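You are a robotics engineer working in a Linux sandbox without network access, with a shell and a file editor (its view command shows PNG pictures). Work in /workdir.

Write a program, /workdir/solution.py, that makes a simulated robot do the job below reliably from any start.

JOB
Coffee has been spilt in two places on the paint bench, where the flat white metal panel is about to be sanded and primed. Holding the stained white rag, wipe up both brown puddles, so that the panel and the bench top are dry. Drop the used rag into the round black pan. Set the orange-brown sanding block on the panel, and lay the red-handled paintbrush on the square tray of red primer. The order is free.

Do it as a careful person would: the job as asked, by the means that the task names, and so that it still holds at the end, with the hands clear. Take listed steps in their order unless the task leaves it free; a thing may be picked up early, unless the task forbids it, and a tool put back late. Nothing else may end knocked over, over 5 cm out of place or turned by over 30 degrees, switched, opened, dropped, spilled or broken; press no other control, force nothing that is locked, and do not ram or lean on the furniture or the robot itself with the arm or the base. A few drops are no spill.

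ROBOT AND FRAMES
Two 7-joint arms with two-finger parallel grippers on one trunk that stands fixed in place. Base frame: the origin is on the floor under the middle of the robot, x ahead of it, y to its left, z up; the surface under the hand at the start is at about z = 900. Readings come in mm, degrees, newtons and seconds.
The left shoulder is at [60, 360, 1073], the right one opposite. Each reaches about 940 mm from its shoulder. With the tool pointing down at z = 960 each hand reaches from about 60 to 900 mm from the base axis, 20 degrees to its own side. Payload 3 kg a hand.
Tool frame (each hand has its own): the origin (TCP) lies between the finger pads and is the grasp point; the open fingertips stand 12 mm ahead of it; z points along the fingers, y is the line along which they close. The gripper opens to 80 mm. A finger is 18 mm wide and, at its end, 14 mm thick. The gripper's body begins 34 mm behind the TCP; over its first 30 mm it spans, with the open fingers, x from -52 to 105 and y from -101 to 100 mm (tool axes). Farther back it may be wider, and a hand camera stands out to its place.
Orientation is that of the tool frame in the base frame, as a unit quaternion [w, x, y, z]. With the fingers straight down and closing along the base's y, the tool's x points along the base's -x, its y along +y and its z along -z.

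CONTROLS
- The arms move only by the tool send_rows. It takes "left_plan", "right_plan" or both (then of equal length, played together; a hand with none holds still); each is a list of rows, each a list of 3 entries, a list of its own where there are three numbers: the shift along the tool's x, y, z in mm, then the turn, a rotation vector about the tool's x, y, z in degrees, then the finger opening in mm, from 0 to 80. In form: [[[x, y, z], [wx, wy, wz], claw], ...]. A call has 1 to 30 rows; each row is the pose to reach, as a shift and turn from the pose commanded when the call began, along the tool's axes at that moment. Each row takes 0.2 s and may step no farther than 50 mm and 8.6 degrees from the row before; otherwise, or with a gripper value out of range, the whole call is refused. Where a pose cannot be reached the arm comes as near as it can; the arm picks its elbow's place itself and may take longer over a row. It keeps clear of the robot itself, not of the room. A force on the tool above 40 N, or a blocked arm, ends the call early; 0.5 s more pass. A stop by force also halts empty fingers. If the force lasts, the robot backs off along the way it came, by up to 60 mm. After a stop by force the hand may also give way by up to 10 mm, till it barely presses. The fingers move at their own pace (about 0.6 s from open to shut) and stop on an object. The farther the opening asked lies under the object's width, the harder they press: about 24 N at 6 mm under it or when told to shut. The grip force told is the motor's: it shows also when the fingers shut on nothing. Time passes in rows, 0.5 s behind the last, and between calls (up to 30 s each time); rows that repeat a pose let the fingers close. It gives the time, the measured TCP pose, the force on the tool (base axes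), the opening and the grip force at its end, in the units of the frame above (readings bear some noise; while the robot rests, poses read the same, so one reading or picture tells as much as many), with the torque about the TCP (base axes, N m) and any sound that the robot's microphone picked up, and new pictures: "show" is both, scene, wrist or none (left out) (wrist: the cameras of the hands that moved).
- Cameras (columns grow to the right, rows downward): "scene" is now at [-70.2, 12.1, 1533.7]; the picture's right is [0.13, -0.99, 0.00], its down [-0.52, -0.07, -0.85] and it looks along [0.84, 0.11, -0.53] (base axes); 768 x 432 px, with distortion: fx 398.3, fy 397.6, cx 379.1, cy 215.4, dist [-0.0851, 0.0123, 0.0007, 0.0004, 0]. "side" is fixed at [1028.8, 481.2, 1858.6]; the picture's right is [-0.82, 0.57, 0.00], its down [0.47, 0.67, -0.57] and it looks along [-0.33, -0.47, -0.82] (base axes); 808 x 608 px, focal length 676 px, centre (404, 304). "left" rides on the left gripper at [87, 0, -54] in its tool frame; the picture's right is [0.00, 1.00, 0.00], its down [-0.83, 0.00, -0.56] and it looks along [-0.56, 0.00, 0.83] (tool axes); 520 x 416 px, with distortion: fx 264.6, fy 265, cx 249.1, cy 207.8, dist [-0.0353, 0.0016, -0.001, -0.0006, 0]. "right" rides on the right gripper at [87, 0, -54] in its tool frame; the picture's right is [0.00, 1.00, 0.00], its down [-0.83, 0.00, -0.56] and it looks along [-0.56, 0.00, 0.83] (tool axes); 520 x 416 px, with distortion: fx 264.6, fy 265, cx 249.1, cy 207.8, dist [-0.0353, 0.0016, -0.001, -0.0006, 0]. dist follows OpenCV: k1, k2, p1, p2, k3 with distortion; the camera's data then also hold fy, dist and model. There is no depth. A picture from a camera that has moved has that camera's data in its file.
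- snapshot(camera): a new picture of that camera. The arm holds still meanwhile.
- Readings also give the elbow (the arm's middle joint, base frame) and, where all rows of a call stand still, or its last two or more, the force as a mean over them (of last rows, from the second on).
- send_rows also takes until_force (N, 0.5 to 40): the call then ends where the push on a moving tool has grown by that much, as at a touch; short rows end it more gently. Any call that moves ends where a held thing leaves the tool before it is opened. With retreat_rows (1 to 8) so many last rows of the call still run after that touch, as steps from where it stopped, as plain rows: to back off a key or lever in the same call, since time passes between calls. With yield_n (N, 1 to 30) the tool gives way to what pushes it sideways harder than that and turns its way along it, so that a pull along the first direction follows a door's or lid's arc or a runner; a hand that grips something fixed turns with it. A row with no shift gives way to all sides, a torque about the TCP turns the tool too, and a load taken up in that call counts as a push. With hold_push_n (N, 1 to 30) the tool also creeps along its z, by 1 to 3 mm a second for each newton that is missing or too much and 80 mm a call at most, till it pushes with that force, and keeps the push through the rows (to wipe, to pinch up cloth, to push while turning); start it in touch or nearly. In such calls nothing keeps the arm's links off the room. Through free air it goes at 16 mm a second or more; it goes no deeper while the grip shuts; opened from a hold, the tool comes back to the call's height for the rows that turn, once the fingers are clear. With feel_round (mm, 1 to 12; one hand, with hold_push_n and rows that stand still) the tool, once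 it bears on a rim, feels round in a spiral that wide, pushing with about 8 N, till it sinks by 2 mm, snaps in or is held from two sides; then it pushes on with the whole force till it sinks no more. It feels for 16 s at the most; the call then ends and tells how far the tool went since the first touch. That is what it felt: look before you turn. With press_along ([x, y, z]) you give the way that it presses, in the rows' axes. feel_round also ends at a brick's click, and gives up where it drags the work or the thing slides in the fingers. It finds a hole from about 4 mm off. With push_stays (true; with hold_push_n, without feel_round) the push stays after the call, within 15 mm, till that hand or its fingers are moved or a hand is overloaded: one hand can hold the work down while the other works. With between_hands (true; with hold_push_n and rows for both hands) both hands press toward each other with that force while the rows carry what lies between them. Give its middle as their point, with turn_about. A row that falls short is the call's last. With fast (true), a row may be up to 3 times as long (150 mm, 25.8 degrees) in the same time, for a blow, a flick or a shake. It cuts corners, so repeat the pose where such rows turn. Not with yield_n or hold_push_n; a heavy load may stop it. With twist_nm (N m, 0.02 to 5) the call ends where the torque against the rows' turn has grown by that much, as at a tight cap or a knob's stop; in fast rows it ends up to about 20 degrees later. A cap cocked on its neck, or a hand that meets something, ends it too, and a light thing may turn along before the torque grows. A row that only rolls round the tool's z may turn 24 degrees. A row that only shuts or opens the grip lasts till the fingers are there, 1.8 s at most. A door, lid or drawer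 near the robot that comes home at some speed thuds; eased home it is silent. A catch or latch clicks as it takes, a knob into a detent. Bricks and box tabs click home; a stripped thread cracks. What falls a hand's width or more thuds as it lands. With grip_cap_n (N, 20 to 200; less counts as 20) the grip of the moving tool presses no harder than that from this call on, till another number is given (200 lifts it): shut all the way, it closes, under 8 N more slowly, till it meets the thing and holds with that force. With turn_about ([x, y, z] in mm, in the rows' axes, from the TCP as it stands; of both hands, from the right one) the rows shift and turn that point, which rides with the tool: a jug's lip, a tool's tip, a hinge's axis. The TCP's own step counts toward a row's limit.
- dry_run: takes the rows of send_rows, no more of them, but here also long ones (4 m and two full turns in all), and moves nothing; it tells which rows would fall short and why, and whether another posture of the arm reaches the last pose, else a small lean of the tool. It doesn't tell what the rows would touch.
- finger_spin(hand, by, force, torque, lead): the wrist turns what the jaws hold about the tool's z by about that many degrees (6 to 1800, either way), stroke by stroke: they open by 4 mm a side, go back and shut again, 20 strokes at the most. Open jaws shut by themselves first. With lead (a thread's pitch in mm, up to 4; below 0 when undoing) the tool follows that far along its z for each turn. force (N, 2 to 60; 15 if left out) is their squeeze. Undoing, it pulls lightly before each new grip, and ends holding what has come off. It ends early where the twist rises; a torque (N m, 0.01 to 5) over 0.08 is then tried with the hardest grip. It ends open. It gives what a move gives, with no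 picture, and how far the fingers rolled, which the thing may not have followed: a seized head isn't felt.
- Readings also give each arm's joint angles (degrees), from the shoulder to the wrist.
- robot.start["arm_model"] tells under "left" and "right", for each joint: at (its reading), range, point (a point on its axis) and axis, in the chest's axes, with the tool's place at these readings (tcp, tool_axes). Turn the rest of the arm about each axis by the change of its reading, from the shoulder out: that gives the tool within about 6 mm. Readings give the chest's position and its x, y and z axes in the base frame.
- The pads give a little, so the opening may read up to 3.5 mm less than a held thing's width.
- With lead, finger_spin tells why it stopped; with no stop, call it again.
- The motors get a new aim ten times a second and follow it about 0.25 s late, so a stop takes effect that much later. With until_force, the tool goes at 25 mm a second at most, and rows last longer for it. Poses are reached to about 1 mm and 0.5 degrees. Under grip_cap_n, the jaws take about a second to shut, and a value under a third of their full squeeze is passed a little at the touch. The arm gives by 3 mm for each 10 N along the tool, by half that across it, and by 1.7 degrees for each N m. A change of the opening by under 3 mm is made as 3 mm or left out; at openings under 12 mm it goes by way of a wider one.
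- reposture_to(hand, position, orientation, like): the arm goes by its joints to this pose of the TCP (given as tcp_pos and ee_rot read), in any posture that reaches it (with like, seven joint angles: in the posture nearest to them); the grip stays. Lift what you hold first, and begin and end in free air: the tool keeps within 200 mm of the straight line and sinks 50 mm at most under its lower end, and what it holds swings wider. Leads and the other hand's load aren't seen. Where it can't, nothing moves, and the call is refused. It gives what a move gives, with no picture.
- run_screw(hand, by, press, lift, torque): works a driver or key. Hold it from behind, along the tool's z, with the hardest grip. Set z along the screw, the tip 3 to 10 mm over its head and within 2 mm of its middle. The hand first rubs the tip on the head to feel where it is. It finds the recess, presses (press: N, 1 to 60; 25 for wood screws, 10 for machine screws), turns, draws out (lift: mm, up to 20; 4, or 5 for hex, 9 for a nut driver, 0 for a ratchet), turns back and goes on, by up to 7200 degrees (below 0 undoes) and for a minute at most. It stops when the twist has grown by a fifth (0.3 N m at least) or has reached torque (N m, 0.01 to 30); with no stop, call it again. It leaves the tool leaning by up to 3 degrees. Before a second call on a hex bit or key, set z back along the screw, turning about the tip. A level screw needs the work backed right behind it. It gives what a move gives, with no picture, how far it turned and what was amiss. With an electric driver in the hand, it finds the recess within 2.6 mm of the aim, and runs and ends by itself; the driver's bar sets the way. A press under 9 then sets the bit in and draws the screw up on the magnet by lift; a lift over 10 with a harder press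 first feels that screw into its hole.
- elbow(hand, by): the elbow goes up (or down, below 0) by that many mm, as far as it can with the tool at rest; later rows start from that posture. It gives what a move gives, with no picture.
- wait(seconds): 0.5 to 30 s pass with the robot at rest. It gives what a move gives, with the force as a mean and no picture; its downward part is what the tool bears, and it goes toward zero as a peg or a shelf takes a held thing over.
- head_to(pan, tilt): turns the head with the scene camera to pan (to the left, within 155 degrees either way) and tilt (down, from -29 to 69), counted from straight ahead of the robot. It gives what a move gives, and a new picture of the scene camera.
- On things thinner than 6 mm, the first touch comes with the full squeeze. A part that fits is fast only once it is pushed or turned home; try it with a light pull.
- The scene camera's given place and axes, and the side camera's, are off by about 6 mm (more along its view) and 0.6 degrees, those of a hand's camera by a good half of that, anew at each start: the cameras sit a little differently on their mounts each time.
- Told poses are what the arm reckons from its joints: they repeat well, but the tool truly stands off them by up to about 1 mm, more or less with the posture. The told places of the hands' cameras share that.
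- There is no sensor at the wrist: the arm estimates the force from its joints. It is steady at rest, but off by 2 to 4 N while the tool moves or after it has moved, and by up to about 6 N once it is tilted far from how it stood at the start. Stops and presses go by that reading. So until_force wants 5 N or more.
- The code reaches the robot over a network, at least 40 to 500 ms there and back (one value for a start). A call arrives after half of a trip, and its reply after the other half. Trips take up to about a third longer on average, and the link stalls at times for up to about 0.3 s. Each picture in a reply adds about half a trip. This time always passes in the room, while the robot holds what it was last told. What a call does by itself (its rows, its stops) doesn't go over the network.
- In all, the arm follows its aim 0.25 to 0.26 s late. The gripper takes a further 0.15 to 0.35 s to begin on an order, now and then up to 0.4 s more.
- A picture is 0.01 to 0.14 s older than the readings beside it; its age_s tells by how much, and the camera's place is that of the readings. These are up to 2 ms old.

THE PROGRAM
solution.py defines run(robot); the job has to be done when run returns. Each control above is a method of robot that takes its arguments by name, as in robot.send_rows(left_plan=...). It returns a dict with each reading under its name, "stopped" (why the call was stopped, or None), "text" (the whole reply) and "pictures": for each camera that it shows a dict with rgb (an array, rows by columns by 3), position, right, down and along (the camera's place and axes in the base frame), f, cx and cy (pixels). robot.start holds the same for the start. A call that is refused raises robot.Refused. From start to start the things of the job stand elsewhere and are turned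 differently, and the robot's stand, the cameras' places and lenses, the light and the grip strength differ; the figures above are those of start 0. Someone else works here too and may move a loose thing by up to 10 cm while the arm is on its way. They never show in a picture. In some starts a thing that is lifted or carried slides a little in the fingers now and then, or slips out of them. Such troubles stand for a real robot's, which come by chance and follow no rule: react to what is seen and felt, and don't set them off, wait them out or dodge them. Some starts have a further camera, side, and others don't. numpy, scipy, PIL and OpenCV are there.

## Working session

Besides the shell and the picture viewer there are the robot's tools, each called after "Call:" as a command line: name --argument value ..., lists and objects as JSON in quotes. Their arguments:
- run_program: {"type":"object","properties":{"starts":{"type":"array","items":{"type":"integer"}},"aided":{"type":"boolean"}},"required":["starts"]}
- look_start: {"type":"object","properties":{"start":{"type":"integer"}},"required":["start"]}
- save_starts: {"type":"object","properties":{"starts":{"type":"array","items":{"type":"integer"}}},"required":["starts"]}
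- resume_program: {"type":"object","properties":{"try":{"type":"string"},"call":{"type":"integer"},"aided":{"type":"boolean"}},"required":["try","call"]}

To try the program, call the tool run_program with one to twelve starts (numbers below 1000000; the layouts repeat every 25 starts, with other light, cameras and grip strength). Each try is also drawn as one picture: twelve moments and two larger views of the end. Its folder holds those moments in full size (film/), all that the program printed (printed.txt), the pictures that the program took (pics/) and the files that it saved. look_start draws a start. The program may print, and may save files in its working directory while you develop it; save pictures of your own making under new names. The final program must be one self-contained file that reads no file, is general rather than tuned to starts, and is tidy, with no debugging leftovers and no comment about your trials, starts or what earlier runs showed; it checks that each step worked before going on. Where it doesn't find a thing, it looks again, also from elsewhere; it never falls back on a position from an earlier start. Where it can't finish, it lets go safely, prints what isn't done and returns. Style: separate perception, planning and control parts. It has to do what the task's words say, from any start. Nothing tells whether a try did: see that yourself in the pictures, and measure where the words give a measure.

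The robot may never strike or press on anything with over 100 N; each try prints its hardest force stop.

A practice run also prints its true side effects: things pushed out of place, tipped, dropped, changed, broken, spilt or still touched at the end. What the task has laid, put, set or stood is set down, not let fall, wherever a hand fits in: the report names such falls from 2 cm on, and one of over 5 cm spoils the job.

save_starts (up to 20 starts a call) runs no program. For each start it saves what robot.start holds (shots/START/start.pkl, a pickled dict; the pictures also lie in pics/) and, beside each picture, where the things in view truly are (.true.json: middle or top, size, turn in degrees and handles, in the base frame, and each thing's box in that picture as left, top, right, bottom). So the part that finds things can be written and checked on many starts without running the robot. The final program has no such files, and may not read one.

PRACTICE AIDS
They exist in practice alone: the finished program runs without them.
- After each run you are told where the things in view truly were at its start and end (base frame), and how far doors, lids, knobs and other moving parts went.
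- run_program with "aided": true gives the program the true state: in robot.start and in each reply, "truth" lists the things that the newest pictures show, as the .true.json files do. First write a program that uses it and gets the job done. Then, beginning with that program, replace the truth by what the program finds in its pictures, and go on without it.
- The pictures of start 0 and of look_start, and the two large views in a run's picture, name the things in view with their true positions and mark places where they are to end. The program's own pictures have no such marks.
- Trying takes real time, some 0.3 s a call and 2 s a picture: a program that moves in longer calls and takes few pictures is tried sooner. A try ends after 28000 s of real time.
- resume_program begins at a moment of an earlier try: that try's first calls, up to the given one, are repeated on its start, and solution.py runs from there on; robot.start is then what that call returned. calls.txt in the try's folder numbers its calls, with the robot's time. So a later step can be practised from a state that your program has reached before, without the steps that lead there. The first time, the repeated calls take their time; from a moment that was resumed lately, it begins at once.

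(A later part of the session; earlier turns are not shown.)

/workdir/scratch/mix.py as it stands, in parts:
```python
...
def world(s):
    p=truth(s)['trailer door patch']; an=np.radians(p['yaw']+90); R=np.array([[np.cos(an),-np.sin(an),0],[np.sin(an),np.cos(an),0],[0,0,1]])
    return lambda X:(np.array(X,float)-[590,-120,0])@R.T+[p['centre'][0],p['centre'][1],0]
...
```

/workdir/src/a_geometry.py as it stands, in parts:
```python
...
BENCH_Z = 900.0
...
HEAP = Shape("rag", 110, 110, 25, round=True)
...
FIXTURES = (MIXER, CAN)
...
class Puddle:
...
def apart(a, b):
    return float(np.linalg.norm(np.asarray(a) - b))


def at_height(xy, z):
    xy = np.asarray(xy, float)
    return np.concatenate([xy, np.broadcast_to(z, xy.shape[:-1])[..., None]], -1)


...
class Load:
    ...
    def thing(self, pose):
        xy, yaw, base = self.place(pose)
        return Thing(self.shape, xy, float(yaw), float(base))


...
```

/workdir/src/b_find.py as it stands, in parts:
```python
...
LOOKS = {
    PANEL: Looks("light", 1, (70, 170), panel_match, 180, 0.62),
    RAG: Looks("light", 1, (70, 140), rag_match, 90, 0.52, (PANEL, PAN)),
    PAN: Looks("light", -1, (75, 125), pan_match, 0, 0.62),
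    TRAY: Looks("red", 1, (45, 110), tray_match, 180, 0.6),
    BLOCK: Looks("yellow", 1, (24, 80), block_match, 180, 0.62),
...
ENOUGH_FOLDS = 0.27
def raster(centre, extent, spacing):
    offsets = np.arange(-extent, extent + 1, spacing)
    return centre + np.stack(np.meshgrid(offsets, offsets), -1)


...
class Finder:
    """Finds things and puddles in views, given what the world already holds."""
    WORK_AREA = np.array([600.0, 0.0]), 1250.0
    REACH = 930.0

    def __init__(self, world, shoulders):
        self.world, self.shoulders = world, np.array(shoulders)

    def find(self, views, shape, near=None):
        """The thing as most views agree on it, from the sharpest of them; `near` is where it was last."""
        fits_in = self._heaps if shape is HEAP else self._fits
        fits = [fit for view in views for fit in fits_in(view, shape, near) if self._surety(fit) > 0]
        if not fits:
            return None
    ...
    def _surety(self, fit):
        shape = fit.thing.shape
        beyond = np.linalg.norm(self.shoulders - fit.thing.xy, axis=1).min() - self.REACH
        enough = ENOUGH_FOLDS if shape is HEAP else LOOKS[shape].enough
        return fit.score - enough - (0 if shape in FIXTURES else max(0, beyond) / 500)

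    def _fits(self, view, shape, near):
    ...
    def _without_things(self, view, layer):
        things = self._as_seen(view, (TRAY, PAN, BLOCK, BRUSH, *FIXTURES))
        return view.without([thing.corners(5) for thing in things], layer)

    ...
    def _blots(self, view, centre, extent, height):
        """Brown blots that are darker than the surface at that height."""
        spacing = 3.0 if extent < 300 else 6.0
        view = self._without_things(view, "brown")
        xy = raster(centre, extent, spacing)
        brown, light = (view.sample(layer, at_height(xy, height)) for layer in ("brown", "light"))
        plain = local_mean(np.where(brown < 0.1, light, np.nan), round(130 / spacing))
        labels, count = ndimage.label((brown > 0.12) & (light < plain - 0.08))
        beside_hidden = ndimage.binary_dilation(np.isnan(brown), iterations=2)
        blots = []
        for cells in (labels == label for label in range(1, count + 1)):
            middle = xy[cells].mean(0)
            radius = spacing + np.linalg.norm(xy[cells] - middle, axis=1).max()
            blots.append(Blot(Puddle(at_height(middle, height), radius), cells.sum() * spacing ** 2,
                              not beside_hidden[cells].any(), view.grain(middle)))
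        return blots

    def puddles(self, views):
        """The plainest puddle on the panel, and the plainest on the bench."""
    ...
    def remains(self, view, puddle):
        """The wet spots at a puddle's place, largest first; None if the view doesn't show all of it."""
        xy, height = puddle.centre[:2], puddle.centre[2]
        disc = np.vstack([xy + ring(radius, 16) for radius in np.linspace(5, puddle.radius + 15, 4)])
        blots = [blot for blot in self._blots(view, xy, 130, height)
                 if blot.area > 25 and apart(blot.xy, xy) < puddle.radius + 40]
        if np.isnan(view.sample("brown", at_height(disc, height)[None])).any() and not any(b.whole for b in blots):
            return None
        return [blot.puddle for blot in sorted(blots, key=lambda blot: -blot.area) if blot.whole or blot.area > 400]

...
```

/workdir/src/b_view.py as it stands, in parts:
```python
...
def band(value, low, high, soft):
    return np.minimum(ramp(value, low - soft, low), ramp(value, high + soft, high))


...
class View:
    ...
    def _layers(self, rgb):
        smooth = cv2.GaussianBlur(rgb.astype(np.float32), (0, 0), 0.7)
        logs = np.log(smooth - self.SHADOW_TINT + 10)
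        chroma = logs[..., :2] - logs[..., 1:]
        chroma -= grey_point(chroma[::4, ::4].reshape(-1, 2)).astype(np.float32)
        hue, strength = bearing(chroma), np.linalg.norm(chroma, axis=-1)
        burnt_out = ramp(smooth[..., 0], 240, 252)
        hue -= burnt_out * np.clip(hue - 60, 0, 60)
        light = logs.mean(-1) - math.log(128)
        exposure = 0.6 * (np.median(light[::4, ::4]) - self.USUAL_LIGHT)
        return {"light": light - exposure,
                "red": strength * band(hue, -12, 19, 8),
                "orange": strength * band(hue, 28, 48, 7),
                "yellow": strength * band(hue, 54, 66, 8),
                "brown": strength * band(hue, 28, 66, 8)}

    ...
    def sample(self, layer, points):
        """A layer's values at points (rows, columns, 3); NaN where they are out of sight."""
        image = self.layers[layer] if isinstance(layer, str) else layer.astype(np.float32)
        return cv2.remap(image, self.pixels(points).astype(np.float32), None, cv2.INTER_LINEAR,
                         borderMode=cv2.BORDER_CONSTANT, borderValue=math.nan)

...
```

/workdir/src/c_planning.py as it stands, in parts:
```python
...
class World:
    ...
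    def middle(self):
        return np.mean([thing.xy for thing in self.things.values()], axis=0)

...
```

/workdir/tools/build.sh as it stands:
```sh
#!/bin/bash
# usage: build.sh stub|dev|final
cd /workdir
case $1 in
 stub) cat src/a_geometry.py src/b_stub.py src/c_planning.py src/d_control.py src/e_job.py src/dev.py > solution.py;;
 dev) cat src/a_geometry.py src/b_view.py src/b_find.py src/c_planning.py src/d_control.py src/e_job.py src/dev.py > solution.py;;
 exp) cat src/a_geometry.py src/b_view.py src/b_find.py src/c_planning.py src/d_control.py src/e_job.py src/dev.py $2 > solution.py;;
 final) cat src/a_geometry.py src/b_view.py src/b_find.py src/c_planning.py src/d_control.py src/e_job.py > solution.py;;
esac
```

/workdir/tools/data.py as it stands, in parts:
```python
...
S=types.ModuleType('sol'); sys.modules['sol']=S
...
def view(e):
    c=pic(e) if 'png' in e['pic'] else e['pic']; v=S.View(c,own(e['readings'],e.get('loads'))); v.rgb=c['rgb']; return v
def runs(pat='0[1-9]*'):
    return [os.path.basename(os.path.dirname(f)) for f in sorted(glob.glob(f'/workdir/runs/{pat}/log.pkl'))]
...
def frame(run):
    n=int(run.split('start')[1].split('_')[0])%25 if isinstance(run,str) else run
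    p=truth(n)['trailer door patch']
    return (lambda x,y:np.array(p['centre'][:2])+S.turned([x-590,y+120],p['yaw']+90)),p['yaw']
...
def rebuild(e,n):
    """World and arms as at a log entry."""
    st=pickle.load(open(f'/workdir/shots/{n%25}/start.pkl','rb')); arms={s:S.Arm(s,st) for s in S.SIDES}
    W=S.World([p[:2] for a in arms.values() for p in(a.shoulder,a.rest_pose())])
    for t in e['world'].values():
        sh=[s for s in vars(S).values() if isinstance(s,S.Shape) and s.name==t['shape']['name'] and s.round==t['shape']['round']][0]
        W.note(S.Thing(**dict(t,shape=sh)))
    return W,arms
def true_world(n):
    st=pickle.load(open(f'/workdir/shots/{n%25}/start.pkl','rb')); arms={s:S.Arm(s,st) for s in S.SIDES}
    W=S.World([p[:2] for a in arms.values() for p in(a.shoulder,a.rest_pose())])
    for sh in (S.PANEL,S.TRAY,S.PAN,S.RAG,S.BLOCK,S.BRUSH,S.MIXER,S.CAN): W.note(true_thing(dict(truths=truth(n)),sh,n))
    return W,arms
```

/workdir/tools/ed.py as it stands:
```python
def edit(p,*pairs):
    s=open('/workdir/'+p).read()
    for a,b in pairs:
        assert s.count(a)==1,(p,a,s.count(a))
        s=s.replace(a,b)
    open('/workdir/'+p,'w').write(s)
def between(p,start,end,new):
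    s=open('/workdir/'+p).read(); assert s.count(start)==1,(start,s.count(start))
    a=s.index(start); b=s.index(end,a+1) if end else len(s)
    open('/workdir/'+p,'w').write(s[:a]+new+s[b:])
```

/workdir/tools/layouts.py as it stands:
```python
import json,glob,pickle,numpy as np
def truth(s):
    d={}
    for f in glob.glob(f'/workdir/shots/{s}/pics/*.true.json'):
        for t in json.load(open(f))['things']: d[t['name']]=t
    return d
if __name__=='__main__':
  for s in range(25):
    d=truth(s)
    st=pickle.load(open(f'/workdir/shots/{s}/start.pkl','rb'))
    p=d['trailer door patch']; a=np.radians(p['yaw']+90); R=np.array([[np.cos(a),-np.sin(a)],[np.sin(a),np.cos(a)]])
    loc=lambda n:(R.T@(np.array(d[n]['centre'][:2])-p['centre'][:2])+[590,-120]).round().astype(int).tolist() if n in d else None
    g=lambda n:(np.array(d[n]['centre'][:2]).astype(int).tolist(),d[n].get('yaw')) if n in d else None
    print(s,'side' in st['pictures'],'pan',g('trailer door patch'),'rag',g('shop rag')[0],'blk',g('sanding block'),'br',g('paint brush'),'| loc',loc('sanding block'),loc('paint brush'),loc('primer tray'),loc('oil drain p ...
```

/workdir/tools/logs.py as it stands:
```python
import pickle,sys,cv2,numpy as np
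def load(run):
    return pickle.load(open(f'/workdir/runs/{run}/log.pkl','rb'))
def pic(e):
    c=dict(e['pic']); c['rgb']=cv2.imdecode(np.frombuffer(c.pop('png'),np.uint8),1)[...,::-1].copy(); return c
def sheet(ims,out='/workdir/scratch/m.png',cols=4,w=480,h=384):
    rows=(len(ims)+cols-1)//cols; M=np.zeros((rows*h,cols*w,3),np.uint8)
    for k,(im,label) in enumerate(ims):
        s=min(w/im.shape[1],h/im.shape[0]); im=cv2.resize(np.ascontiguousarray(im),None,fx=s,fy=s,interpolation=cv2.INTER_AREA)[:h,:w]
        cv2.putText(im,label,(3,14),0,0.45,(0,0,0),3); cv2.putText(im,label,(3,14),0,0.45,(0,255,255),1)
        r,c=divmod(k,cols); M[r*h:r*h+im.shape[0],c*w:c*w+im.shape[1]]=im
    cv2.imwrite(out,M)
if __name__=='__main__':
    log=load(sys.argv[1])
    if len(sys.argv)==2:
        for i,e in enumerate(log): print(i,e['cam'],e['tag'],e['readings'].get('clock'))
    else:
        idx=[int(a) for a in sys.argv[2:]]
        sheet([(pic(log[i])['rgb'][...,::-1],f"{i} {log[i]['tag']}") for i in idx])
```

```bash
cd /workdir && PYTHONPATH=tools python3 - <<'E'
from ed import *
edit('src/b_view.py',("""                "brown": strength * band(hue, 28, 66, 8)}""","""                "brown": strength * band(hue, 28, 66, 8),
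                "coffee": strength * band(hue, 17, 66, 8)}"""))
edit('src/b_find.py',("""        view = self._without_things(view, "brown")
        xy = raster(centre, extent, spacing)
        brown, light = (view.sample(layer, at_height(xy, height)) for layer in ("brown", "light"))
""","""        view = self._without_things(view, "coffee")
        xy = raster(centre, extent, spacing)
        brown, light = (view.sample(layer, at_height(xy, height)) for layer in ("coffee", "light"))
"""),("""np.isnan(view.sample("brown", at_height(disc""","""np.isnan(view.sample("coffee", at_height(disc"""),
("""        beyond = np.linalg.norm(self.shoulders - fit.thing.xy, axis=1).min() - self.REACH
        enough = ENOUGH_FOLDS if shape is HEAP else LOOKS[shape].enough
        return fit.score - enough - (0 if shape in FIXTURES else max(0, beyond) / 500)
""","""        if shape in FIXTURES and self.world.things:
            beyond = apart(fit.thing.xy, self.world.middle()) - self.BENCH_SPAN
        else:
            beyond = np.linalg.norm(self.shoulders - fit.thing.xy, axis=1).min() - self.REACH
        enough = ENOUGH_FOLDS if shape is HEAP else LOOKS[shape].enough
        return fit.score - enough - max(0, beyond) / 500
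"""),("""    REACH = 930.0
""","""    REACH = 930.0
    BENCH_SPAN = 700.0
"""))
E
cat > scratch/ev12.py <<'E'
"""Puddle detection: surveys (shots and runs), and remains at wet_spots pictures."""
import sys,json; sys.path.insert(0,'/workdir/tools')
from data import *
np.set_printoptions(precision=0,suppress=True,linewidth=200)
SH=[[60,360],[60,-360]]
mode=sys.argv[1]
if mode=='shots':
    bad=0
    for s in range(1000,1080):
        st=pickle.load(open(f'shots/{s}/start.pkl','rb')); W,_=true_world(s%25); F=S.Finder(W,SH); loc,_=frame(s%25)
        views=[view(dict(cam=cam,pic=st['pictures'][cam],readings=st)) for cam in('scene','left','right')]
        ps=F.puddles(views); d=[(round(S.apart(p.centre[:2],loc(590,-120) if p.centre[2]>905 else loc(790,-20))),round(p.radius)) for p in ps]
        if len(ps)<2 or max(x[0] for x in d)>30: print(s,d)
else:
    for run in runs('01[1-6]*'):
        n=int(run.split('start')[1]); loc,_=frame(run); line=run+' '; log=load(run); after=[]
        for i,e in enumerate(log):
            if e['tag'].endswith('wet_spots'):
                W,_=rebuild(e,n); F=S.Finder(W,SH); v=view(e); line+='|'
                for xy,z,nm in((loc(590,-120),912,'P'),(loc(790,-20),900,'B')):
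                    r=F.remains(v,S.Puddle(S.at_height(xy,z),40))
                    line+=nm+('?' if r is None else '-' if not r else ','.join(str(round(p.radius)) for p in r))+' '
            if e['tag']=='wipe_up/survey': after.append(e)
        if after:
            W,_=rebuild(after[-1],n); line+=' final %s'%S.Finder(W,SH).puddles([view(e) for e in after[-5:]])
        print(line)
E
export OMP_NUM_THREADS=1; python3 scratch/ev12.py shots > scratch/o1.txt 2>&1 & python3 scratch/ev12.py runs; wait; cat scratch/o1.txt
```

```text
011_start26 |P40 B? |P- B? |P- B39 |P- B- 
011_start28 |P42 B? |P- B? |P? B40 |P? B- 
011_start30 |P43 B? |P- B? |P? B39 |P? B- 
011_start31 |P43 B? |P- B? |P? B40 |P51,14,7 B- 
011_start33 |P42 B? |P- B? |P? B40 |P? B- 
011_start35 |P41 B? |P- B? |P- B38 |P- B- 
011_start36 |P41 B? |P- B? |P? B39 |P? B- 
011_start39 |P42 B? |P- B? |P? B38 |P? B- 
011_start41 |P41 B? |P- B? |P? B40 |P? B- 
011_start42 |P42 B? |P42 B? |P? B41 |P? B35 
012_start50 |P41 B? |P- B? |P- B41 |P- B-  final []
012_start57 |P40 B39 |P- B39 |P- B39 |P- B-  final []
012_start73 |P40 B? |P- B? |P- B39 |P? B-  final []
013_start51 
013_start53 
013_start82 
014_start51 
014_start54 
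014_start62 
015_start51 |P40 B? |P10,9,8,6,5,6 B? |P9,5,5,5 B? |P- B? |P- B34 |P- B32 |P- B-  final []
015_start52 |P40 B? |P- B? |P- B? |P? B38 |P? B-  final []
015_start55 |P41 B? |P- B? |P8 B39 |P? B-  final []
015_start56 |P41 B? |P- B? |P- B? |P? B40 |P? B-  final []
015_start60 |P41 B? |P- B? |P- B33 |P- B-  final []
015_start64 |P42 B? |P- B? |P- B? |P? B40 |P? B-  final []
016_start51 |P41 B? |P- B? |P- B40 |P- B38 |P- B-  final []
016_start52 |P40 B? |P- B? |P- B? |P? B38 |P? B-  final []
016_start55 |P40 B? |P- B? |P? B39 |P35,5 B-  final []
016_start58 |P41 B? |P31 B? |P- B? |P? B39 |P? B-  final []
016_start59 |P40 B? |P- B? |P- B? |P? B40 |P37,7 B-  final []
016_start63 |P41 B? |P54,10,5 B? |P- B? |P? B38 |P? B-  final []
```

```bash
cd /workdir && python3 - <<'E'
import sys; sys.path.insert(0,'/workdir/tools')
from data import *
ims=[]
for run in('015_start51','016_start58','016_start63'):
    es=[(i,e) for i,e in enumerate(load(run)) if e['tag'].endswith('wet_spots')]
    for i,e in es[:4]: ims.append((pic(e)['rgb'][...,::-1],f'{run} {i} {e["readings"]["clock"]}'))
sheet(ims)
E
```

```text
(no output)
```

View /workdir/scratch/m.png

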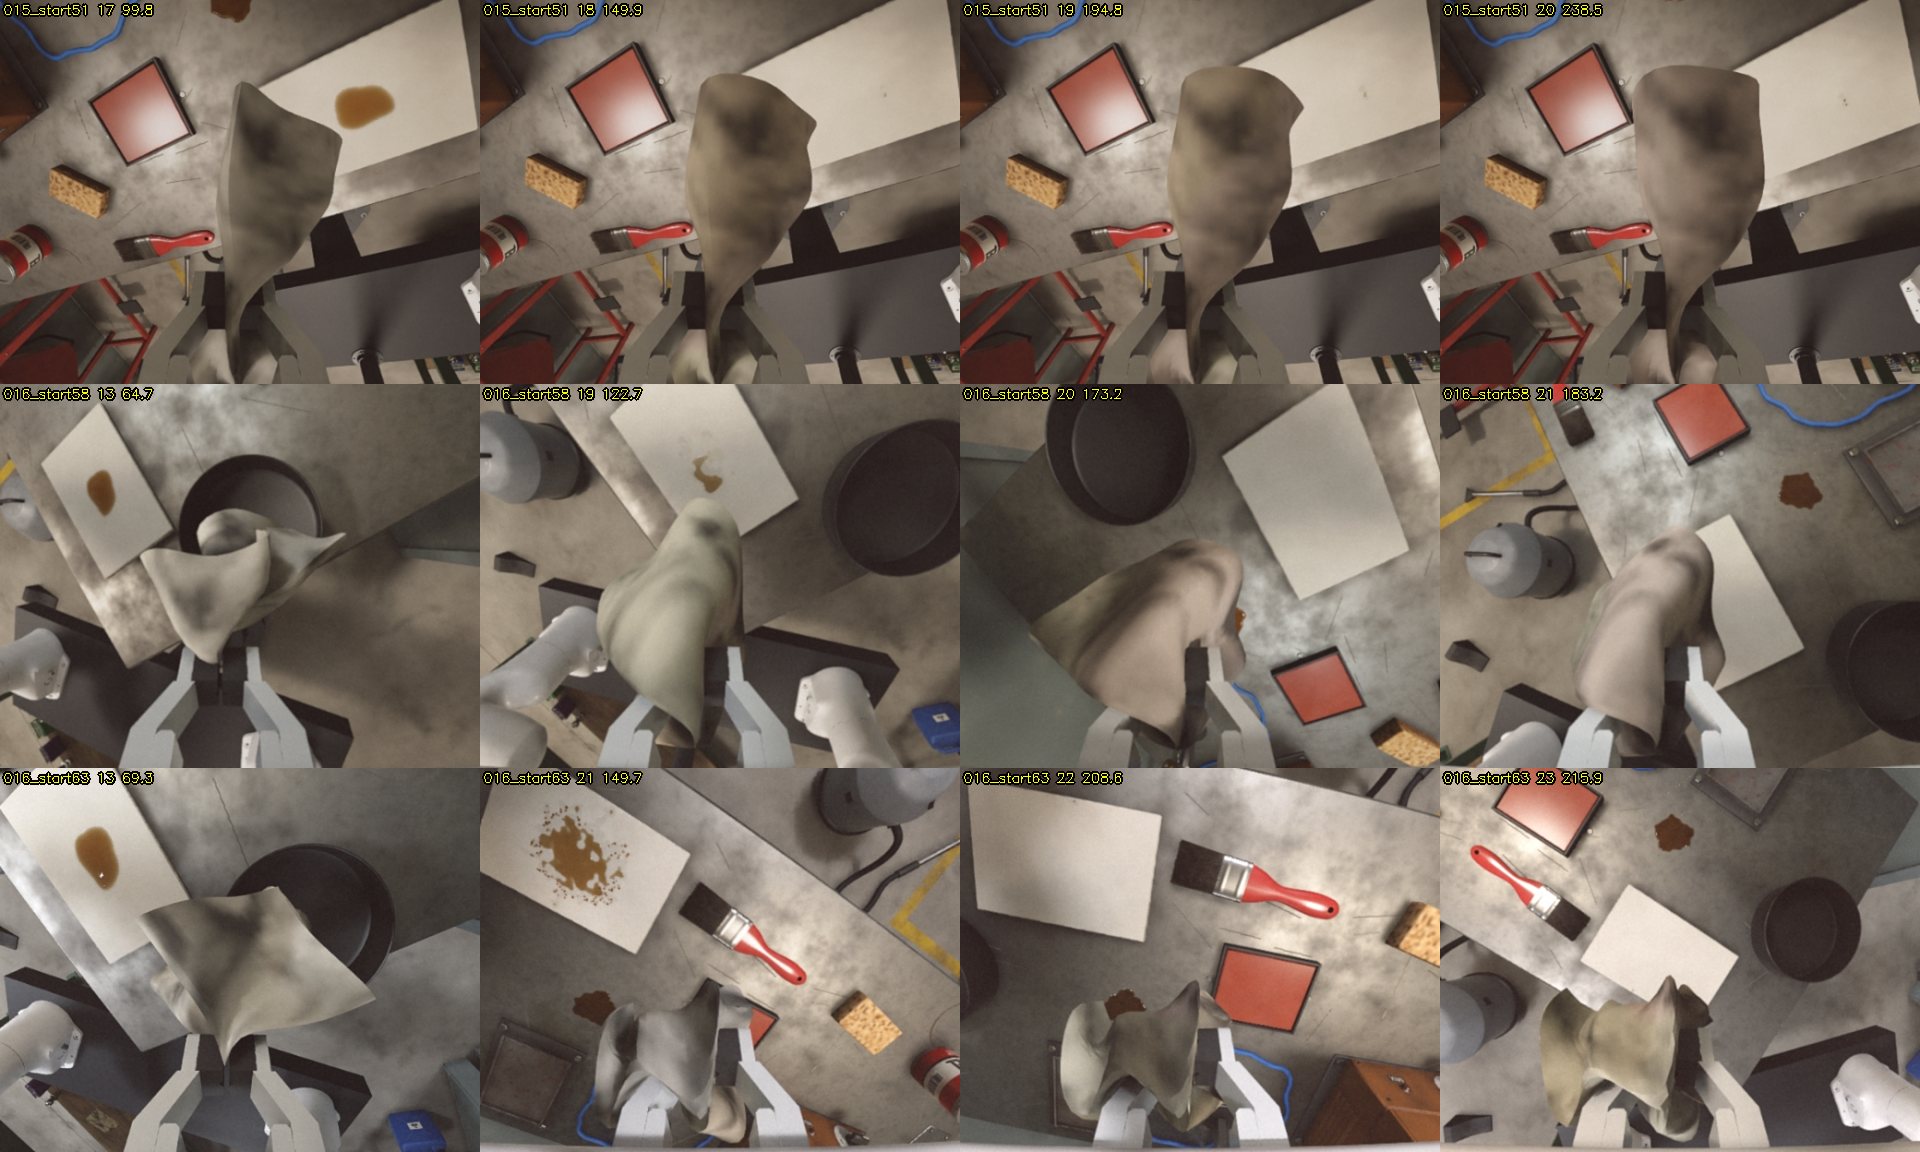

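```bash
cd /workdir && PYTHONPATH=tools python3 - <<'E'
from ed import *
edit('src/b_find.py',("""        labels, count = ndimage.label((brown > 0.12) & (light < plain - 0.08))
""","""        least_tint = 0.12 if height == BENCH_Z else 0.2
        labels, count = ndimage.label((brown > least_tint) & (light < plain - 0.08))
"""))
E
export OMP_NUM_THREADS=1; python3 scratch/ev11.py 158 > scratch/o1.txt 2>&1 & python3 scratch/ev12.py runs | grep -v '^01[34]'; python3 scratch/ev12.py shots; wait; cat scratch/o1.txt
```

```text
011_start26 |P40 B? |P- B? |P- B39 |P- B- 
011_start28 |P40 B? |P- B? |P? B40 |P? B- 
011_start30 |P41 B? |P- B? |P? B39 |P? B- 
011_start31 |P41 B? |P- B? |P? B40 |P? B- 
011_start33 |P41 B? |P- B? |P? B40 |P? B- 
011_start35 |P40 B? |P- B? |P- B38 |P- B- 
011_start36 |P40 B? |P- B? |P? B39 |P? B- 
011_start39 |P40 B? |P- B? |P? B38 |P? B- 
011_start41 |P40 B? |P- B? |P? B40 |P? B- 
011_start42 |P41 B? |P41 B? |P? B41 |P? B35 
012_start50 |P41 B? |P- B? |P- B41 |P- B-  final []
012_start57 |P39 B39 |P- B39 |P- B39 |P- B-  final []
012_start73 |P39 B? |P- B? |P- B39 |P? B-  final []
015_start51 |P39 B? |P- B? |P- B? |P- B? |P- B34 |P- B32 |P- B-  final []
015_start52 |P39 B? |P- B? |P- B? |P? B38 |P? B-  final []
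015_start55 |P40 B? |P- B? |P? B39 |P? B-  final []
015_start56 |P40 B? |P- B? |P- B? |P? B40 |P? B-  final []
015_start60 |P41 B? |P- B? |P- B33 |P- B-  final []
015_start64 |P41 B? |P- B? |P- B? |P? B40 |P? B-  final []
016_start51 |P40 B? |P- B? |P- B40 |P- B38 |P- B-  final []
016_start52 |P39 B? |P- B? |P- B? |P? B38 |P? B-  final []
016_start55 |P40 B? |P- B? |P? B39 |P? B-  final []
016_start58 |P40 B? |P24 B? |P- B? |P? B39 |P? B-  final []
016_start59 |P39 B? |P- B? |P- B? |P? B40 |P? B-  final []
016_start63 |P41 B? |P52,5 B? |P- B? |P? B38 |P? B-  final []
locate:paintbrush                n= 26 miss= 0  med 5 p90 7 max 11
locate:pan                       n= 14 miss= 0  med 4 p90 8 max 9
locate:panel                     n= 26 miss= 0  med 3 p90 6 max 12
locate:rag                       n= 18 miss= 0  med 11 p90 13 max 14
locate:sanding block             n= 25 miss= 0  med 3 p90 5 max 10
locate:tray                      n= 26 miss= 0  med 3 p90 6 max 24
puddles                          n= 16 miss= 0  med 11 p90 21 max 28
survey paint can                 n= 16 miss= 2  med 13 p90 38 max 56
survey paint mixer               n= 16 miss= 0  med 13 p90 38 max 63
survey paintbrush                n= 16 miss= 0  med 4 p90 9 max 12
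survey pan                       n= 16 miss= 0  med 5 p90 14 max 21
survey panel                     n= 16 miss= 0  med 6 p90 15 max 20
survey rag                       n= 16 miss= 0  med 10 p90 20 max 35
survey sanding block             n= 16 miss= 0  med 9 p90 26 max 52
survey tray                      n= 16 miss= 0  med 7 p90 21 max 25
('011_start30', 'survey', 'paint mixer', 63)
('012_start57', 'survey', 'paint can', 999)
('013_start82', 'survey', 'paint can', 999)
```

```bash
cd /workdir && cat runs/015_start51/printed.txt | head; tools/build.sh dev && python3 -c "import ast;ast.parse(open('solution.py').read())"
```

```text
budget {'rag': np.int64(14), 'sanding block': np.int64(6), 'paintbrush': np.int64(8)}
  [DROP] rag 58.9 [ 924.1 -237.8 1052.3  169.8   34.    -6.1]
Setback: the rag is not in the fingers
  [ncc] sanding block 1202 -0.01
Setback: the sanding block has been moved
Setback: the fingers met something on their way down to the paintbrush
  [moved] None put/pick_up/locate:panel paint brush [487. 281. 908.] [510. 230. 908.]
  [ncc] sanding block 1178 -0.01
Setback: the sanding block has been moved
  [ncc] sanding block 1186 -0.0
```

Call:
run_program --starts '[1015,1054,1032,1001,1026,1048]' --aided true

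```text
start 1015: the program ran to its end; ended at 512 s after 201 calls; force stops 0; side effects: none; picture: runs/023_start1015/film.png
truly, at the start (base frame, mm): shop rag middle [756.0, -263.0, 901.0], its own corners [[734.0, -139.0, 901.0], [634.0, -285.0, 901.0], [779.0, -381.0, 903.0], [878.0, -243.0, 901.0]], 100% lying open; oil drain pan middle [573.0, -163.0, 930.0], turned 45.0 degrees; sanding block middle [926.0, 529.0, 915.0], turned 179.0 degrees; trailer door patch middle [580.0, 99.0, 906.0], turned -135.0 degrees; paint brush middle [725.0, 327.0, 908.0], turned -157.0 degrees; primer tray middle [877.0, 226.0, 908.0], turned 45.0 degrees
truly, at the end (base frame, mm): shop rag middle [556.0, -173.0, 919.0], its own corners [[496.0, -170.0, 905.0], [578.0, -220.0, 905.0], [523.0, -182.0, 905.0], [580.0, -144.0, 905.0]], 26% lying open; oil drain pan middle [573.0, -163.0, 930.0], turned 45.0 degrees; sanding block middle [575.0, 77.0, 927.0], turned -154.0 degrees; trailer door patch middle [564.0, 72.0, 906.0], turned -139.0 degrees; paint brush middle [881.0, 228.0, 923.0], turned -165.0 degrees; primer tray middle [877.0, 226.0, 908.0], turned 45.0 degrees
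truly, parts that move: spray gun trigger turns from 0 (shut) to 22 (open) degrees: -0 at the start, -0 to -0 on the way, -0 at the end; paint mixer lid turns from 0 (shut) to 100 (open) degrees: -0 at the start, -0 to -0 on the way, -0 at the end; paint mixer timer dial turns from 0 (shut) to 180 (open) degrees: 0 at the start, 0 to 0 on the way, 0 at the end; paint bench disc drawer slides from 0 (shut) to 359 (open) mm: 0 at the start, 0 to 0 on the way, 0 at the end; paint bench buckle drawer slides from 0 (shut) to 359 (open) mm: 0 at the start, 0 to 0 on the way, 0 at the end
  [stop] 57.3 stopped in row 3 (right hand): the held thing left the tool; the commanded pose is now the measured one
Setback: the rag is not in the fingers
Setback: a puddle is left
Setback: the fingers met something on their way down to the paintbrush
  [moved] None run_errands/put/pick_up/locate:tray paint brush [725. 327. 908.] [813. 316. 908.]
  [moved] None run_errands/put/pick_up/locate:paintbrush paint brush [813. 316. 908.] [830. 368. 908.]
  [changed] sanding block 428.0
UNDONE [] 512.4

start 1054: the program ran to its end; ended at 322 s after 125 calls; force stops 0; side effects: none; picture: runs/023_start1054/film.png
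truly, at the start (base frame, mm): shop rag middle [685.0, -333.0, 901.0], its own corners [[663.0, -210.0, 901.0], [563.0, -356.0, 901.0], [708.0, -452.0, 903.0], [807.0, -313.0, 901.0]], 100% lying open; oil drain pan middle [502.0, -233.0, 930.0], turned 45.0 degrees; sanding block middle [886.0, 460.0, 915.0], turned -2.0 degrees; trailer door patch middle [509.0, 28.0, 906.0], turned -135.0 degrees; paint brush middle [710.0, 341.0, 908.0], turned -118.0 degrees; primer tray middle [806.0, 156.0, 908.0], turned 45.0 degrees
truly, at the end (base frame, mm): shop rag middle [505.0, -231.0, 925.0], its own corners [[500.0, -241.0, 905.0], [546.0, -229.0, 905.0], [499.0, -218.0, 905.0], [437.0, -219.0, 905.0]], 27% lying open; oil drain pan middle [502.0, -233.0, 930.0], turned 45.0 degrees; sanding block middle [508.0, 33.0, 927.0], turned 45.0 degrees; trailer door patch middle [509.0, 28.0, 906.0], turned -135.0 degrees; paint brush middle [808.0, 161.0, 923.0], turned -135.0 degrees; primer tray middle [806.0, 156.0, 908.0], turned 45.0 degrees
truly, parts that move: spray gun trigger turns from 0 (shut) to 22 (open) degrees: -0 at the start, -0 to -0 on the way, -0 at the end; paint mixer lid turns from 0 (shut) to 100 (open) degrees: -0 at the start, -0 to -0 on the way, -0 at the end; paint mixer timer dial turns from 0 (shut) to 180 (open) degrees: 0 at the start, 0 to 0 on the way, 0 at the end; paint bench disc drawer slides from 0 (shut) to 359 (open) mm: 0 at the start, 0 to 0 on the way, 0 at the end; paint bench buckle drawer slides from 0 (shut) to 359 (open) mm: 0 at the start, 0 to 0 on the way, 0 at the end
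UNDONE [] 322.3

start 1032: the program ran to its end; ended at 388 s after 156 calls; force stops 0; side effects: none; picture: runs/023_start1032/film.png
truly, at the start (base frame, mm): shop rag middle [770.0, 249.0, 901.0], its own corners [[667.0, 321.0, 901.0], [700.0, 147.0, 901.0], [870.0, 182.0, 903.0], [842.0, 349.0, 901.0]], 100% lying open; oil drain pan middle [570.0, 190.0, 930.0], turned 90.0 degrees; sanding block middle [511.0, 898.0, 915.0], turned 95.0 degrees; trailer door patch middle [390.0, 380.0, 906.0], turned -90.0 degrees; paint brush middle [339.0, 579.0, 908.0], turned -173.0 degrees; primer tray middle [510.0, 680.0, 908.0], turned 90.0 degrees
truly, at the end (base frame, mm): shop rag middle [579.0, 187.0, 927.0], its own corners [[554.0, 127.0, 905.0], [559.0, 169.0, 906.0], [594.0, 231.0, 905.0], [583.0, 248.0, 905.0]], 25% lying open; oil drain pan middle [570.0, 190.0, 930.0], turned 90.0 degrees; sanding block middle [388.0, 381.0, 927.0], turned 45.0 degrees; trailer door patch middle [390.0, 380.0, 906.0], turned -90.0 degrees; paint brush middle [509.0, 683.0, 923.0], turned -90.0 degrees; primer tray middle [510.0, 680.0, 908.0], turned 90.0 degrees
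truly, parts that move: spray gun trigger turns from 0 (shut) to 22 (open) degrees: -0 at the start, -0 to -0 on the way, -0 at the end; paint mixer lid turns from 0 (shut) to 100 (open) degrees: -0 at the start, -0 to -0 on the way, -0 at the end; paint mixer timer dial turns from 0 (shut) to 180 (open) degrees: 0 at the start, 0 to 0 on the way, 0 at the end
  [moved] None run_errands/put/pick_up/locate:sanding block sanding block [511. 898. 915.] [455. 897. 915.]
UNDONE [] 388.4

start 1001: the program ran to its end; ended at 367 s after 133 calls; force stops 0; side effects: none; picture: runs/023_start1001/film.png
truly, at the start (base frame, mm): shop rag middle [970.0, -251.0, 901.0], its own corners [[867.0, -179.0, 901.0], [900.0, -353.0, 901.0], [1070.0, -318.0, 903.0], [1042.0, -150.0, 901.0]], 100% lying open; oil drain pan middle [770.0, -310.0, 930.0], turned 90.0 degrees; sanding block middle [648.0, 377.0, 915.0], turned 42.0 degrees; trailer door patch middle [590.0, -120.0, 906.0], turned -90.0 degrees; paint brush middle [487.0, 281.0, 908.0], turned 83.0 degrees; primer tray middle [710.0, 180.0, 908.0], turned 90.0 degrees; paint mixer lid middle [907.0, 480.0, 1157.0], turned to -0.0 degrees (shut 0.0, open 100.0)
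truly, at the end (base frame, mm): shop rag middle [761.0, -304.0, 920.0], its own corners [[728.0, -237.0, 927.0], [709.0, -279.0, 905.0], [781.0, -306.0, 905.0], [806.0, -289.0, 910.0]], 26% lying open; oil drain pan middle [770.0, -310.0, 930.0], turned 90.0 degrees; sanding block middle [591.0, -121.0, 927.0], turned -90.0 degrees; trailer door patch middle [590.0, -120.0, 906.0], turned -90.0 degrees; paint brush middle [709.0, 182.0, 923.0], turned 90.0 degrees; primer tray middle [710.0, 180.0, 908.0], turned 90.0 degrees
truly, parts that move: paint mixer lid turns from 0 (shut) to 100 (open) degrees: -0 at the start, -0 to -0 on the way, -0 at the end; spray gun trigger turns from 0 (shut) to 22 (open) degrees: -0 at the start, -0 to -0 on the way, -0 at the end; paint mixer timer dial turns from 0 (shut) to 180 (open) degrees: 0 at the start, 0 to 0 on the way, 0 at the end; paint bench disc drawer slides from 0 (shut) to 359 (open) mm: 0 at the start, 0 to 0 on the way, 0 at the end; paint bench buckle drawer slides from 0 (shut) to 359 (open) mm: 0 at the start, 0 to 0 on the way, 0 at the end
UNDONE [] 366.6

start 1026: the program ran to its end; ended at 342 s after 133 calls; force stops 0; side effects: none; picture: runs/023_start1026/film.png
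truly, at the start (base frame, mm): shop rag middle [970.0, -251.0, 901.0], its own corners [[867.0, -179.0, 901.0], [900.0, -353.0, 901.0], [1070.0, -318.0, 903.0], [1042.0, -150.0, 901.0]], 100% lying open; oil drain pan middle [770.0, -310.0, 930.0], turned 90.0 degrees; sanding block middle [648.0, 377.0, 915.0], turned 42.0 degrees; trailer door patch middle [590.0, -120.0, 906.0], turned -90.0 degrees; paint brush middle [487.0, 281.0, 908.0], turned 83.0 degrees; primer tray middle [710.0, 180.0, 908.0], turned 90.0 degrees; paint mixer lid middle [907.0, 480.0, 1157.0], turned to -0.0 degrees (shut 0.0, open 100.0); sealed enamel can middle [590.0, 600.0, 950.0], turned -90.0 degrees; paint mixer timer dial middle [786.0, 530.0, 955.0], turned to 0.0 degrees (shut 0.0, open 180.0)
truly, at the end (base frame, mm): shop rag middle [769.0, -298.0, 917.0], its own corners [[691.0, -283.0, 905.0], [762.0, -363.0, 905.0], [775.0, -300.0, 905.0], [744.0, -309.0, 905.0]], 28% lying open; oil drain pan middle [770.0, -310.0, 930.0], turned 90.0 degrees; sanding block middle [589.0, -120.0, 927.0], turned -90.0 degrees; trailer door patch middle [590.0, -120.0, 906.0], turned -90.0 degrees; paint brush middle [713.0, 183.0, 923.0], turned 90.0 degrees; primer tray middle [710.0, 180.0, 908.0], turned 90.0 degrees
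truly, parts that move: paint mixer lid turns from 0 (shut) to 100 (open) degrees: -0 at the start, -0 to -0 on the way, -0 at the end; paint mixer timer dial turns from 0 (shut) to 180 (open) degrees: 0 at the start, 0 to 0 on the way, 0 at the end; spray gun trigger turns from 0 (shut) to 22 (open) degrees: -0 at the start, -0 to -0 on the way, -0 at the end; paint bench disc drawer slides from 0 (shut) to 359 (open) mm: 0 at the start, 0 to 0 on the way, 0 at the end; paint bench buckle drawer slides from 0 (shut) to 359 (open) mm: 0 at the start, 0 to 0 on the way, 0 at the end
UNDONE [] 342.2

start 1048: the program ran to its end; ended at 393 s after 152 calls; force stops 0; side effects: none; picture: runs/023_start1048/film.png
truly, at the start (base frame, mm): shop rag middle [970.0, -251.0, 901.0], its own corners [[867.0, -179.0, 901.0], [900.0, -353.0, 901.0], [1070.0, -318.0, 903.0], [1042.0, -150.0, 901.0]], 100% lying open; oil drain pan middle [770.0, -310.0, 930.0], turned 90.0 degrees; sanding block middle [739.0, 537.0, 915.0], turned 167.0 degrees; trailer door patch middle [590.0, -120.0, 906.0], turned -90.0 degrees; paint brush middle [576.0, 138.0, 908.0], turned 73.0 degrees; primer tray middle [710.0, 180.0, 908.0], turned 90.0 degrees; paint mixer lid middle [907.0, 480.0, 1157.0], turned to -0.0 degrees (shut 0.0, open 100.0); paint mixer timer dial middle [786.0, 530.0, 955.0], turned to 0.0 degrees (shut 0.0, open 180.0); spray gun middle [990.0, 181.0, 999.0], turned -90.0 degrees
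truly, at the end (base frame, mm): shop rag middle [764.0, -313.0, 917.0], its own corners [[711.0, -270.0, 905.0], [699.0, -288.0, 905.0], [798.0, -310.0, 905.0], [810.0, -297.0, 905.0]], 34% lying open; oil drain pan middle [769.0, -310.0, 930.0], turned 90.0 degrees; sanding block middle [591.0, -117.0, 927.0], turned 91.0 degrees; trailer door patch middle [590.0, -120.0, 906.0], turned -90.0 degrees; paint brush middle [703.0, 175.0, 923.0], turned 90.0 degrees; primer tray middle [710.0, 180.0, 908.0], turned 90.0 degrees
truly, parts that move: paint mixer lid turns from 0 (shut) to 100 (open) degrees: -0 at the start, -0 to -0 on the way, -0 at the end; paint mixer timer dial turns from 0 (shut) to 180 (open) degrees: 0 at the start, 0 to 0 on the way, 0 at the end; spray gun trigger turns from 0 (shut) to 22 (open) degrees: -0 at the start, -0 to -0 on the way, -0 at the end; paint bench disc drawer slides from 0 (shut) to 359 (open) mm: 0 at the start, 0 to 0 on the way, 0 at the end; paint bench buckle drawer slides from 0 (shut) to 359 (open) mm: 0 at the start, 0 to 0 on the way, 0 at the end
  [moved] None run_errands/put/pick_up/locate:sanding block sanding block [739. 537. 915.] [705. 492. 915.]
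UNDONE [] 392.6
```

```bash
cd /workdir && python3 - <<'E'
import sys; sys.path.insert(0,'/workdir/tools')
from data import *
log=load('023_start1015')
for i,e in enumerate(log):
    t=e['truths']; g=lambda n:t[n]['centre'] if n in t else None
    print(i,e['cam'],e['tag'],e['readings'].get('clock'),g('shop rag'),g('trailer door patch'),g('paint brush'))
E
```

```text
0 scene  0.0 [756.0, -263.0, 901.0] [580.0, 99.0, 906.0] [725.0, 327.0, 908.0]
1 right  0.0 [756.0, -263.0, 901.0] [580.0, 99.0, 906.0] [725.0, 327.0, 908.0]
2 left  0.0 [756.0, -263.0, 901.0] [580.0, 99.0, 906.0] [725.0, 327.0, 908.0]
3 side  0.0 [756.0, -263.0, 901.0] [580.0, 99.0, 906.0] [725.0, 327.0, 908.0]
4 scene begin/search/survey 6.8 [756.0, -263.0, 901.0] [580.0, 99.0, 906.0] [725.0, 327.0, 908.0]
5 scene begin/search/survey 8.8 [756.0, -263.0, 901.0] [580.0, 99.0, 906.0] [725.0, 327.0, 908.0]
6 scene begin/search/survey 10.4 [756.0, -263.0, 901.0] [580.0, 99.0, 906.0] [725.0, 327.0, 908.0]
7 left begin/search/survey 10.4 [756.0, -263.0, 901.0] [580.0, 99.0, 906.0] [725.0, 327.0, 908.0]
8 right begin/search/survey 10.4 [756.0, -263.0, 901.0] [580.0, 99.0, 906.0] [725.0, 327.0, 908.0]
9 right wipe_up/hand_with_rag/take_rag/measure_obstacles 23.6 [756.0, -263.0, 901.0] [580.0, 99.0, 906.0] [725.0, 327.0, 908.0]
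10 right wipe_up/hand_with_rag/take_rag/locate:rag 34.2 [756.0, -263.0, 901.0] [580.0, 99.0, 906.0] [725.0, 327.0, 908.0]
11 right wipe_up/hand_with_rag/take_rag/approach:rag/hover:rag 38.1 [756.0, -263.0, 901.0] [580.0, 99.0, 906.0] [725.0, 327.0, 908.0]
12 right wipe_up/hand_with_rag/take_rag/approach:rag 43.2 [756.0, -263.0, 901.0] [580.0, 99.0, 906.0] [725.0, 327.0, 908.0]
13 right wipe_up/hand_with_rag/take_rag/measure_obstacles 65.1 [756.0, -260.0, 902.0] [580.0, 99.0, 906.0] [725.0, 327.0, 908.0]
14 right wipe_up/hand_with_rag/take_rag/locate:rag 70.3 [756.0, -260.0, 902.0] [580.0, 99.0, 906.0] [725.0, 327.0, 908.0]
15 right wipe_up/hand_with_rag/take_rag/approach:rag/hover:rag 74.5 [756.0, -260.0, 902.0] [580.0, 99.0, 906.0] [725.0, 327.0, 908.0]
16 right wipe_up/hand_with_rag/take_rag/approach:rag 79.8 [756.0, -260.0, 902.0] [580.0, 99.0, 906.0] [725.0, 327.0, 908.0]
17 right wipe_up/wet_spots 102.9 [527.0, -122.0, 1067.0] [580.0, 99.0, 906.0] [725.0, 327.0, 908.0]
18 right wipe_up/wet_spots 150.9 [465.0, 35.0, 1132.0] [580.0, 99.0, 906.0] [725.0, 327.0, 908.0]
19 right wipe_up/wet_spots 154.9 [492.0, 124.0, 1129.0] [580.0, 99.0, 906.0] [725.0, 327.0, 908.0]
20 right wipe_up/wet_spots 204.5 [512.0, 126.0, 1128.0] [580.0, 99.0, 906.0] [725.0, 327.0, 908.0]
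21 scene wipe_up/survey 206.3 [512.0, 125.0, 1128.0] [580.0, 99.0, 906.0] [725.0, 327.0, 908.0]
22 scene wipe_up/survey 208.3 [512.0, 123.0, 1128.0] [580.0, 99.0, 906.0] [725.0, 327.0, 908.0]
23 scene wipe_up/survey 209.9 [512.0, 123.0, 1128.0] [580.0, 99.0, 906.0] [725.0, 327.0, 908.0]
24 left wipe_up/survey 209.9 [513.0, 124.0, 1128.0] [580.0, 99.0, 906.0] [725.0, 327.0, 908.0]
25 right wipe_up/survey 209.9 [512.0, 123.0, 1128.0] [580.0, 99.0, 906.0] [725.0, 327.0, 908.0]
26 right wipe_up/wet_spots 218.3 [522.0, 27.0, 1174.0] [580.0, 99.0, 906.0] [725.0, 327.0, 908.0]
27 right wipe_up/wet_spots 267.2 [518.0, 24.0, 1178.0] [564.0, 72.0, 906.0] [725.0, 327.0, 908.0]
28 scene wipe_up/survey 269.1 [519.0, 24.0, 1178.0] [564.0, 72.0, 906.0] [725.0, 327.0, 908.0]
29 scene wipe_up/survey 271.0 [520.0, 23.0, 1178.0] [564.0, 72.0, 906.0] [725.0, 327.0, 908.0]
30 scene wipe_up/survey 272.6 [520.0, 23.0, 1178.0] [564.0, 72.0, 906.0] [725.0, 327.0, 908.0]
31 left wipe_up/survey 272.6 [520.0, 24.0, 1178.0] [564.0, 72.0, 906.0] [725.0, 327.0, 908.0]
32 right wipe_up/survey 272.6 [520.0, 23.0, 1178.0] [564.0, 72.0, 906.0] [725.0, 327.0, 908.0]
33 right bin_rag/drop_rag/locate:pan 278.0 [451.0, 22.0, 1277.0] [564.0, 72.0, 906.0] [725.0, 327.0, 908.0]
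34 right bin_rag/drop_rag 281.9 [551.0, -178.0, 1051.0] [564.0, 72.0, 906.0] [725.0, 327.0, 908.0]
35 right bin_rag/drop_rag 291.0 [556.0, -173.0, 919.0] [564.0, 72.0, 906.0] [725.0, 327.0, 908.0]
36 right bin_rag/rag_is_binned 293.7 [556.0, -173.0, 919.0] [564.0, 72.0, 906.0] [725.0, 327.0, 908.0]
37 left run_errands/put/pick_up/locate:tray 315.1 [556.0, -173.0, 919.0] [564.0, 72.0, 906.0] [725.0, 327.0, 908.0]
38 left run_errands/put/pick_up/locate:paintbrush 319.7 [556.0, -173.0, 919.0] [564.0, 72.0, 906.0] [725.0, 327.0, 908.0]
39 left run_errands/put/pick_up/approach:paintbrush/hover:paintbrush 325.9 [556.0, -173.0, 919.0] [564.0, 72.0, 906.0] [725.0, 327.0, 908.0]
40 left run_errands/put/pick_up/locate:tray 339.4 [556.0, -173.0, 919.0] [564.0, 72.0, 906.0] [813.0, 316.0, 908.0]
41 left run_errands/put/pick_up/locate:paintbrush 341.9 [556.0, -173.0, 919.0] [564.0, 72.0, 906.0] [813.0, 316.0, 908.0]
42 left run_errands/put/pick_up/locate:paintbrush 344.7 [556.0, -173.0, 919.0] [564.0, 72.0, 906.0] [813.0, 316.0, 908.0]
43 left run_errands/put/pick_up/draw_nearer/approach:paintbrush/hover:paintbrush 351.8 [556.0, -173.0, 919.0] [564.0, 72.0, 906.0] [813.0, 316.0, 908.0]
44 left run_errands/put/pick_up/draw_nearer/approach:paintbrush 358.8 [556.0, -173.0, 919.0] [564.0, 72.0, 906.0] [813.0, 316.0, 908.0]
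45 left run_errands/put/pick_up/locate:paintbrush 372.2 [556.0, -173.0, 919.0] [564.0, 72.0, 906.0] [830.0, 368.0, 908.0]
46 left run_errands/put/pick_up/approach:paintbrush/hover:paintbrush 376.5 [556.0, -173.0, 919.0] [564.0, 72.0, 906.0] [830.0, 368.0, 908.0]
47 left run_errands/put/pick_up/approach:paintbrush 382.1 [556.0, -173.0, 919.0] [564.0, 72.0, 906.0] [830.0, 368.0, 908.0]
48 left run_errands/put 390.1 [556.0, -173.0, 919.0] [564.0, 72.0, 906.0] [881.0, 228.0, 951.0]
49 scene run_errands/put 390.1 [556.0, -173.0, 919.0] [564.0, 72.0, 906.0] [881.0, 228.0, 951.0]
50 left run_errands/put/check/locate:tray 399.0 [556.0, -173.0, 919.0] [564.0, 72.0, 906.0] [881.0, 228.0, 923.0]
51 left run_errands/put/check/locate:paintbrush 400.9 [556.0, -173.0, 919.0] [564.0, 72.0, 906.0] [881.0, 228.0, 923.0]
52 left run_errands/put/pick_up/locate:panel 407.7 [556.0, -173.0, 919.0] [564.0, 72.0, 906.0] [881.0, 228.0, 923.0]
53 left run_errands/put/pick_up/measure_obstacles 412.7 [556.0, -173.0, 919.0] [564.0, 72.0, 906.0] [881.0, 228.0, 923.0]
54 left run_errands/put/pick_up/locate:sanding block 415.0 [556.0, -173.0, 919.0] [564.0, 72.0, 906.0] [881.0, 228.0, 923.0]
55 left run_errands/put/pick_up/approach:sanding block/hover:sanding block 422.4 [556.0, -173.0, 919.0] [564.0, 72.0, 906.0] [881.0, 228.0, 923.0]
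56 left run_errands/put/pick_up/approach:sanding block 428.0 [556.0, -173.0, 919.0] [564.0, 72.0, 906.0] [881.0, 228.0, 923.0]
57 left run_errands/put/pick_up/approach:sanding block/locate:sanding block 439.3 [556.0, -173.0, 919.0] [564.0, 72.0, 906.0] [881.0, 228.0, 923.0]
58 left run_errands/put/pick_up/approach:sanding block/hover:sanding block 446.7 [556.0, -173.0, 919.0] [564.0, 72.0, 906.0] [881.0, 228.0, 923.0]
59 left run_errands/put 463.9 [556.0, -173.0, 919.0] [564.0, 72.0, 906.0] [881.0, 228.0, 923.0]
60 scene run_errands/put 463.9 [556.0, -173.0, 919.0] [564.0, 72.0, 906.0] [881.0, 228.0, 923.0]
61 left run_errands/put/check/locate:panel 476.9 [556.0, -173.0, 919.0] [564.0, 72.0, 906.0] [881.0, 228.0, 923.0]
62 left run_errands/put/check/locate:sanding block 480.1 [556.0, -173.0, 919.0] [564.0, 72.0, 906.0] [881.0, 228.0, 923.0]
63 left run_errands/check/locate:tray 488.7 [556.0, -173.0, 919.0] [564.0, 72.0, 906.0] [881.0, 228.0, 923.0]
64 left run_errands/check/locate:paintbrush 490.6 [556.0, -173.0, 919.0] [564.0, 72.0, 906.0] [881.0, 228.0, 923.0]
65 left run_errands/check/locate:panel 497.5 [556.0, -173.0, 919.0] [564.0, 72.0, 906.0] [881.0, 228.0, 923.0]
66 left run_errands/check/locate:sanding block 500.3 [556.0, -173.0, 919.0] [564.0, 72.0, 906.0] [881.0, 228.0, 923.0]
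```

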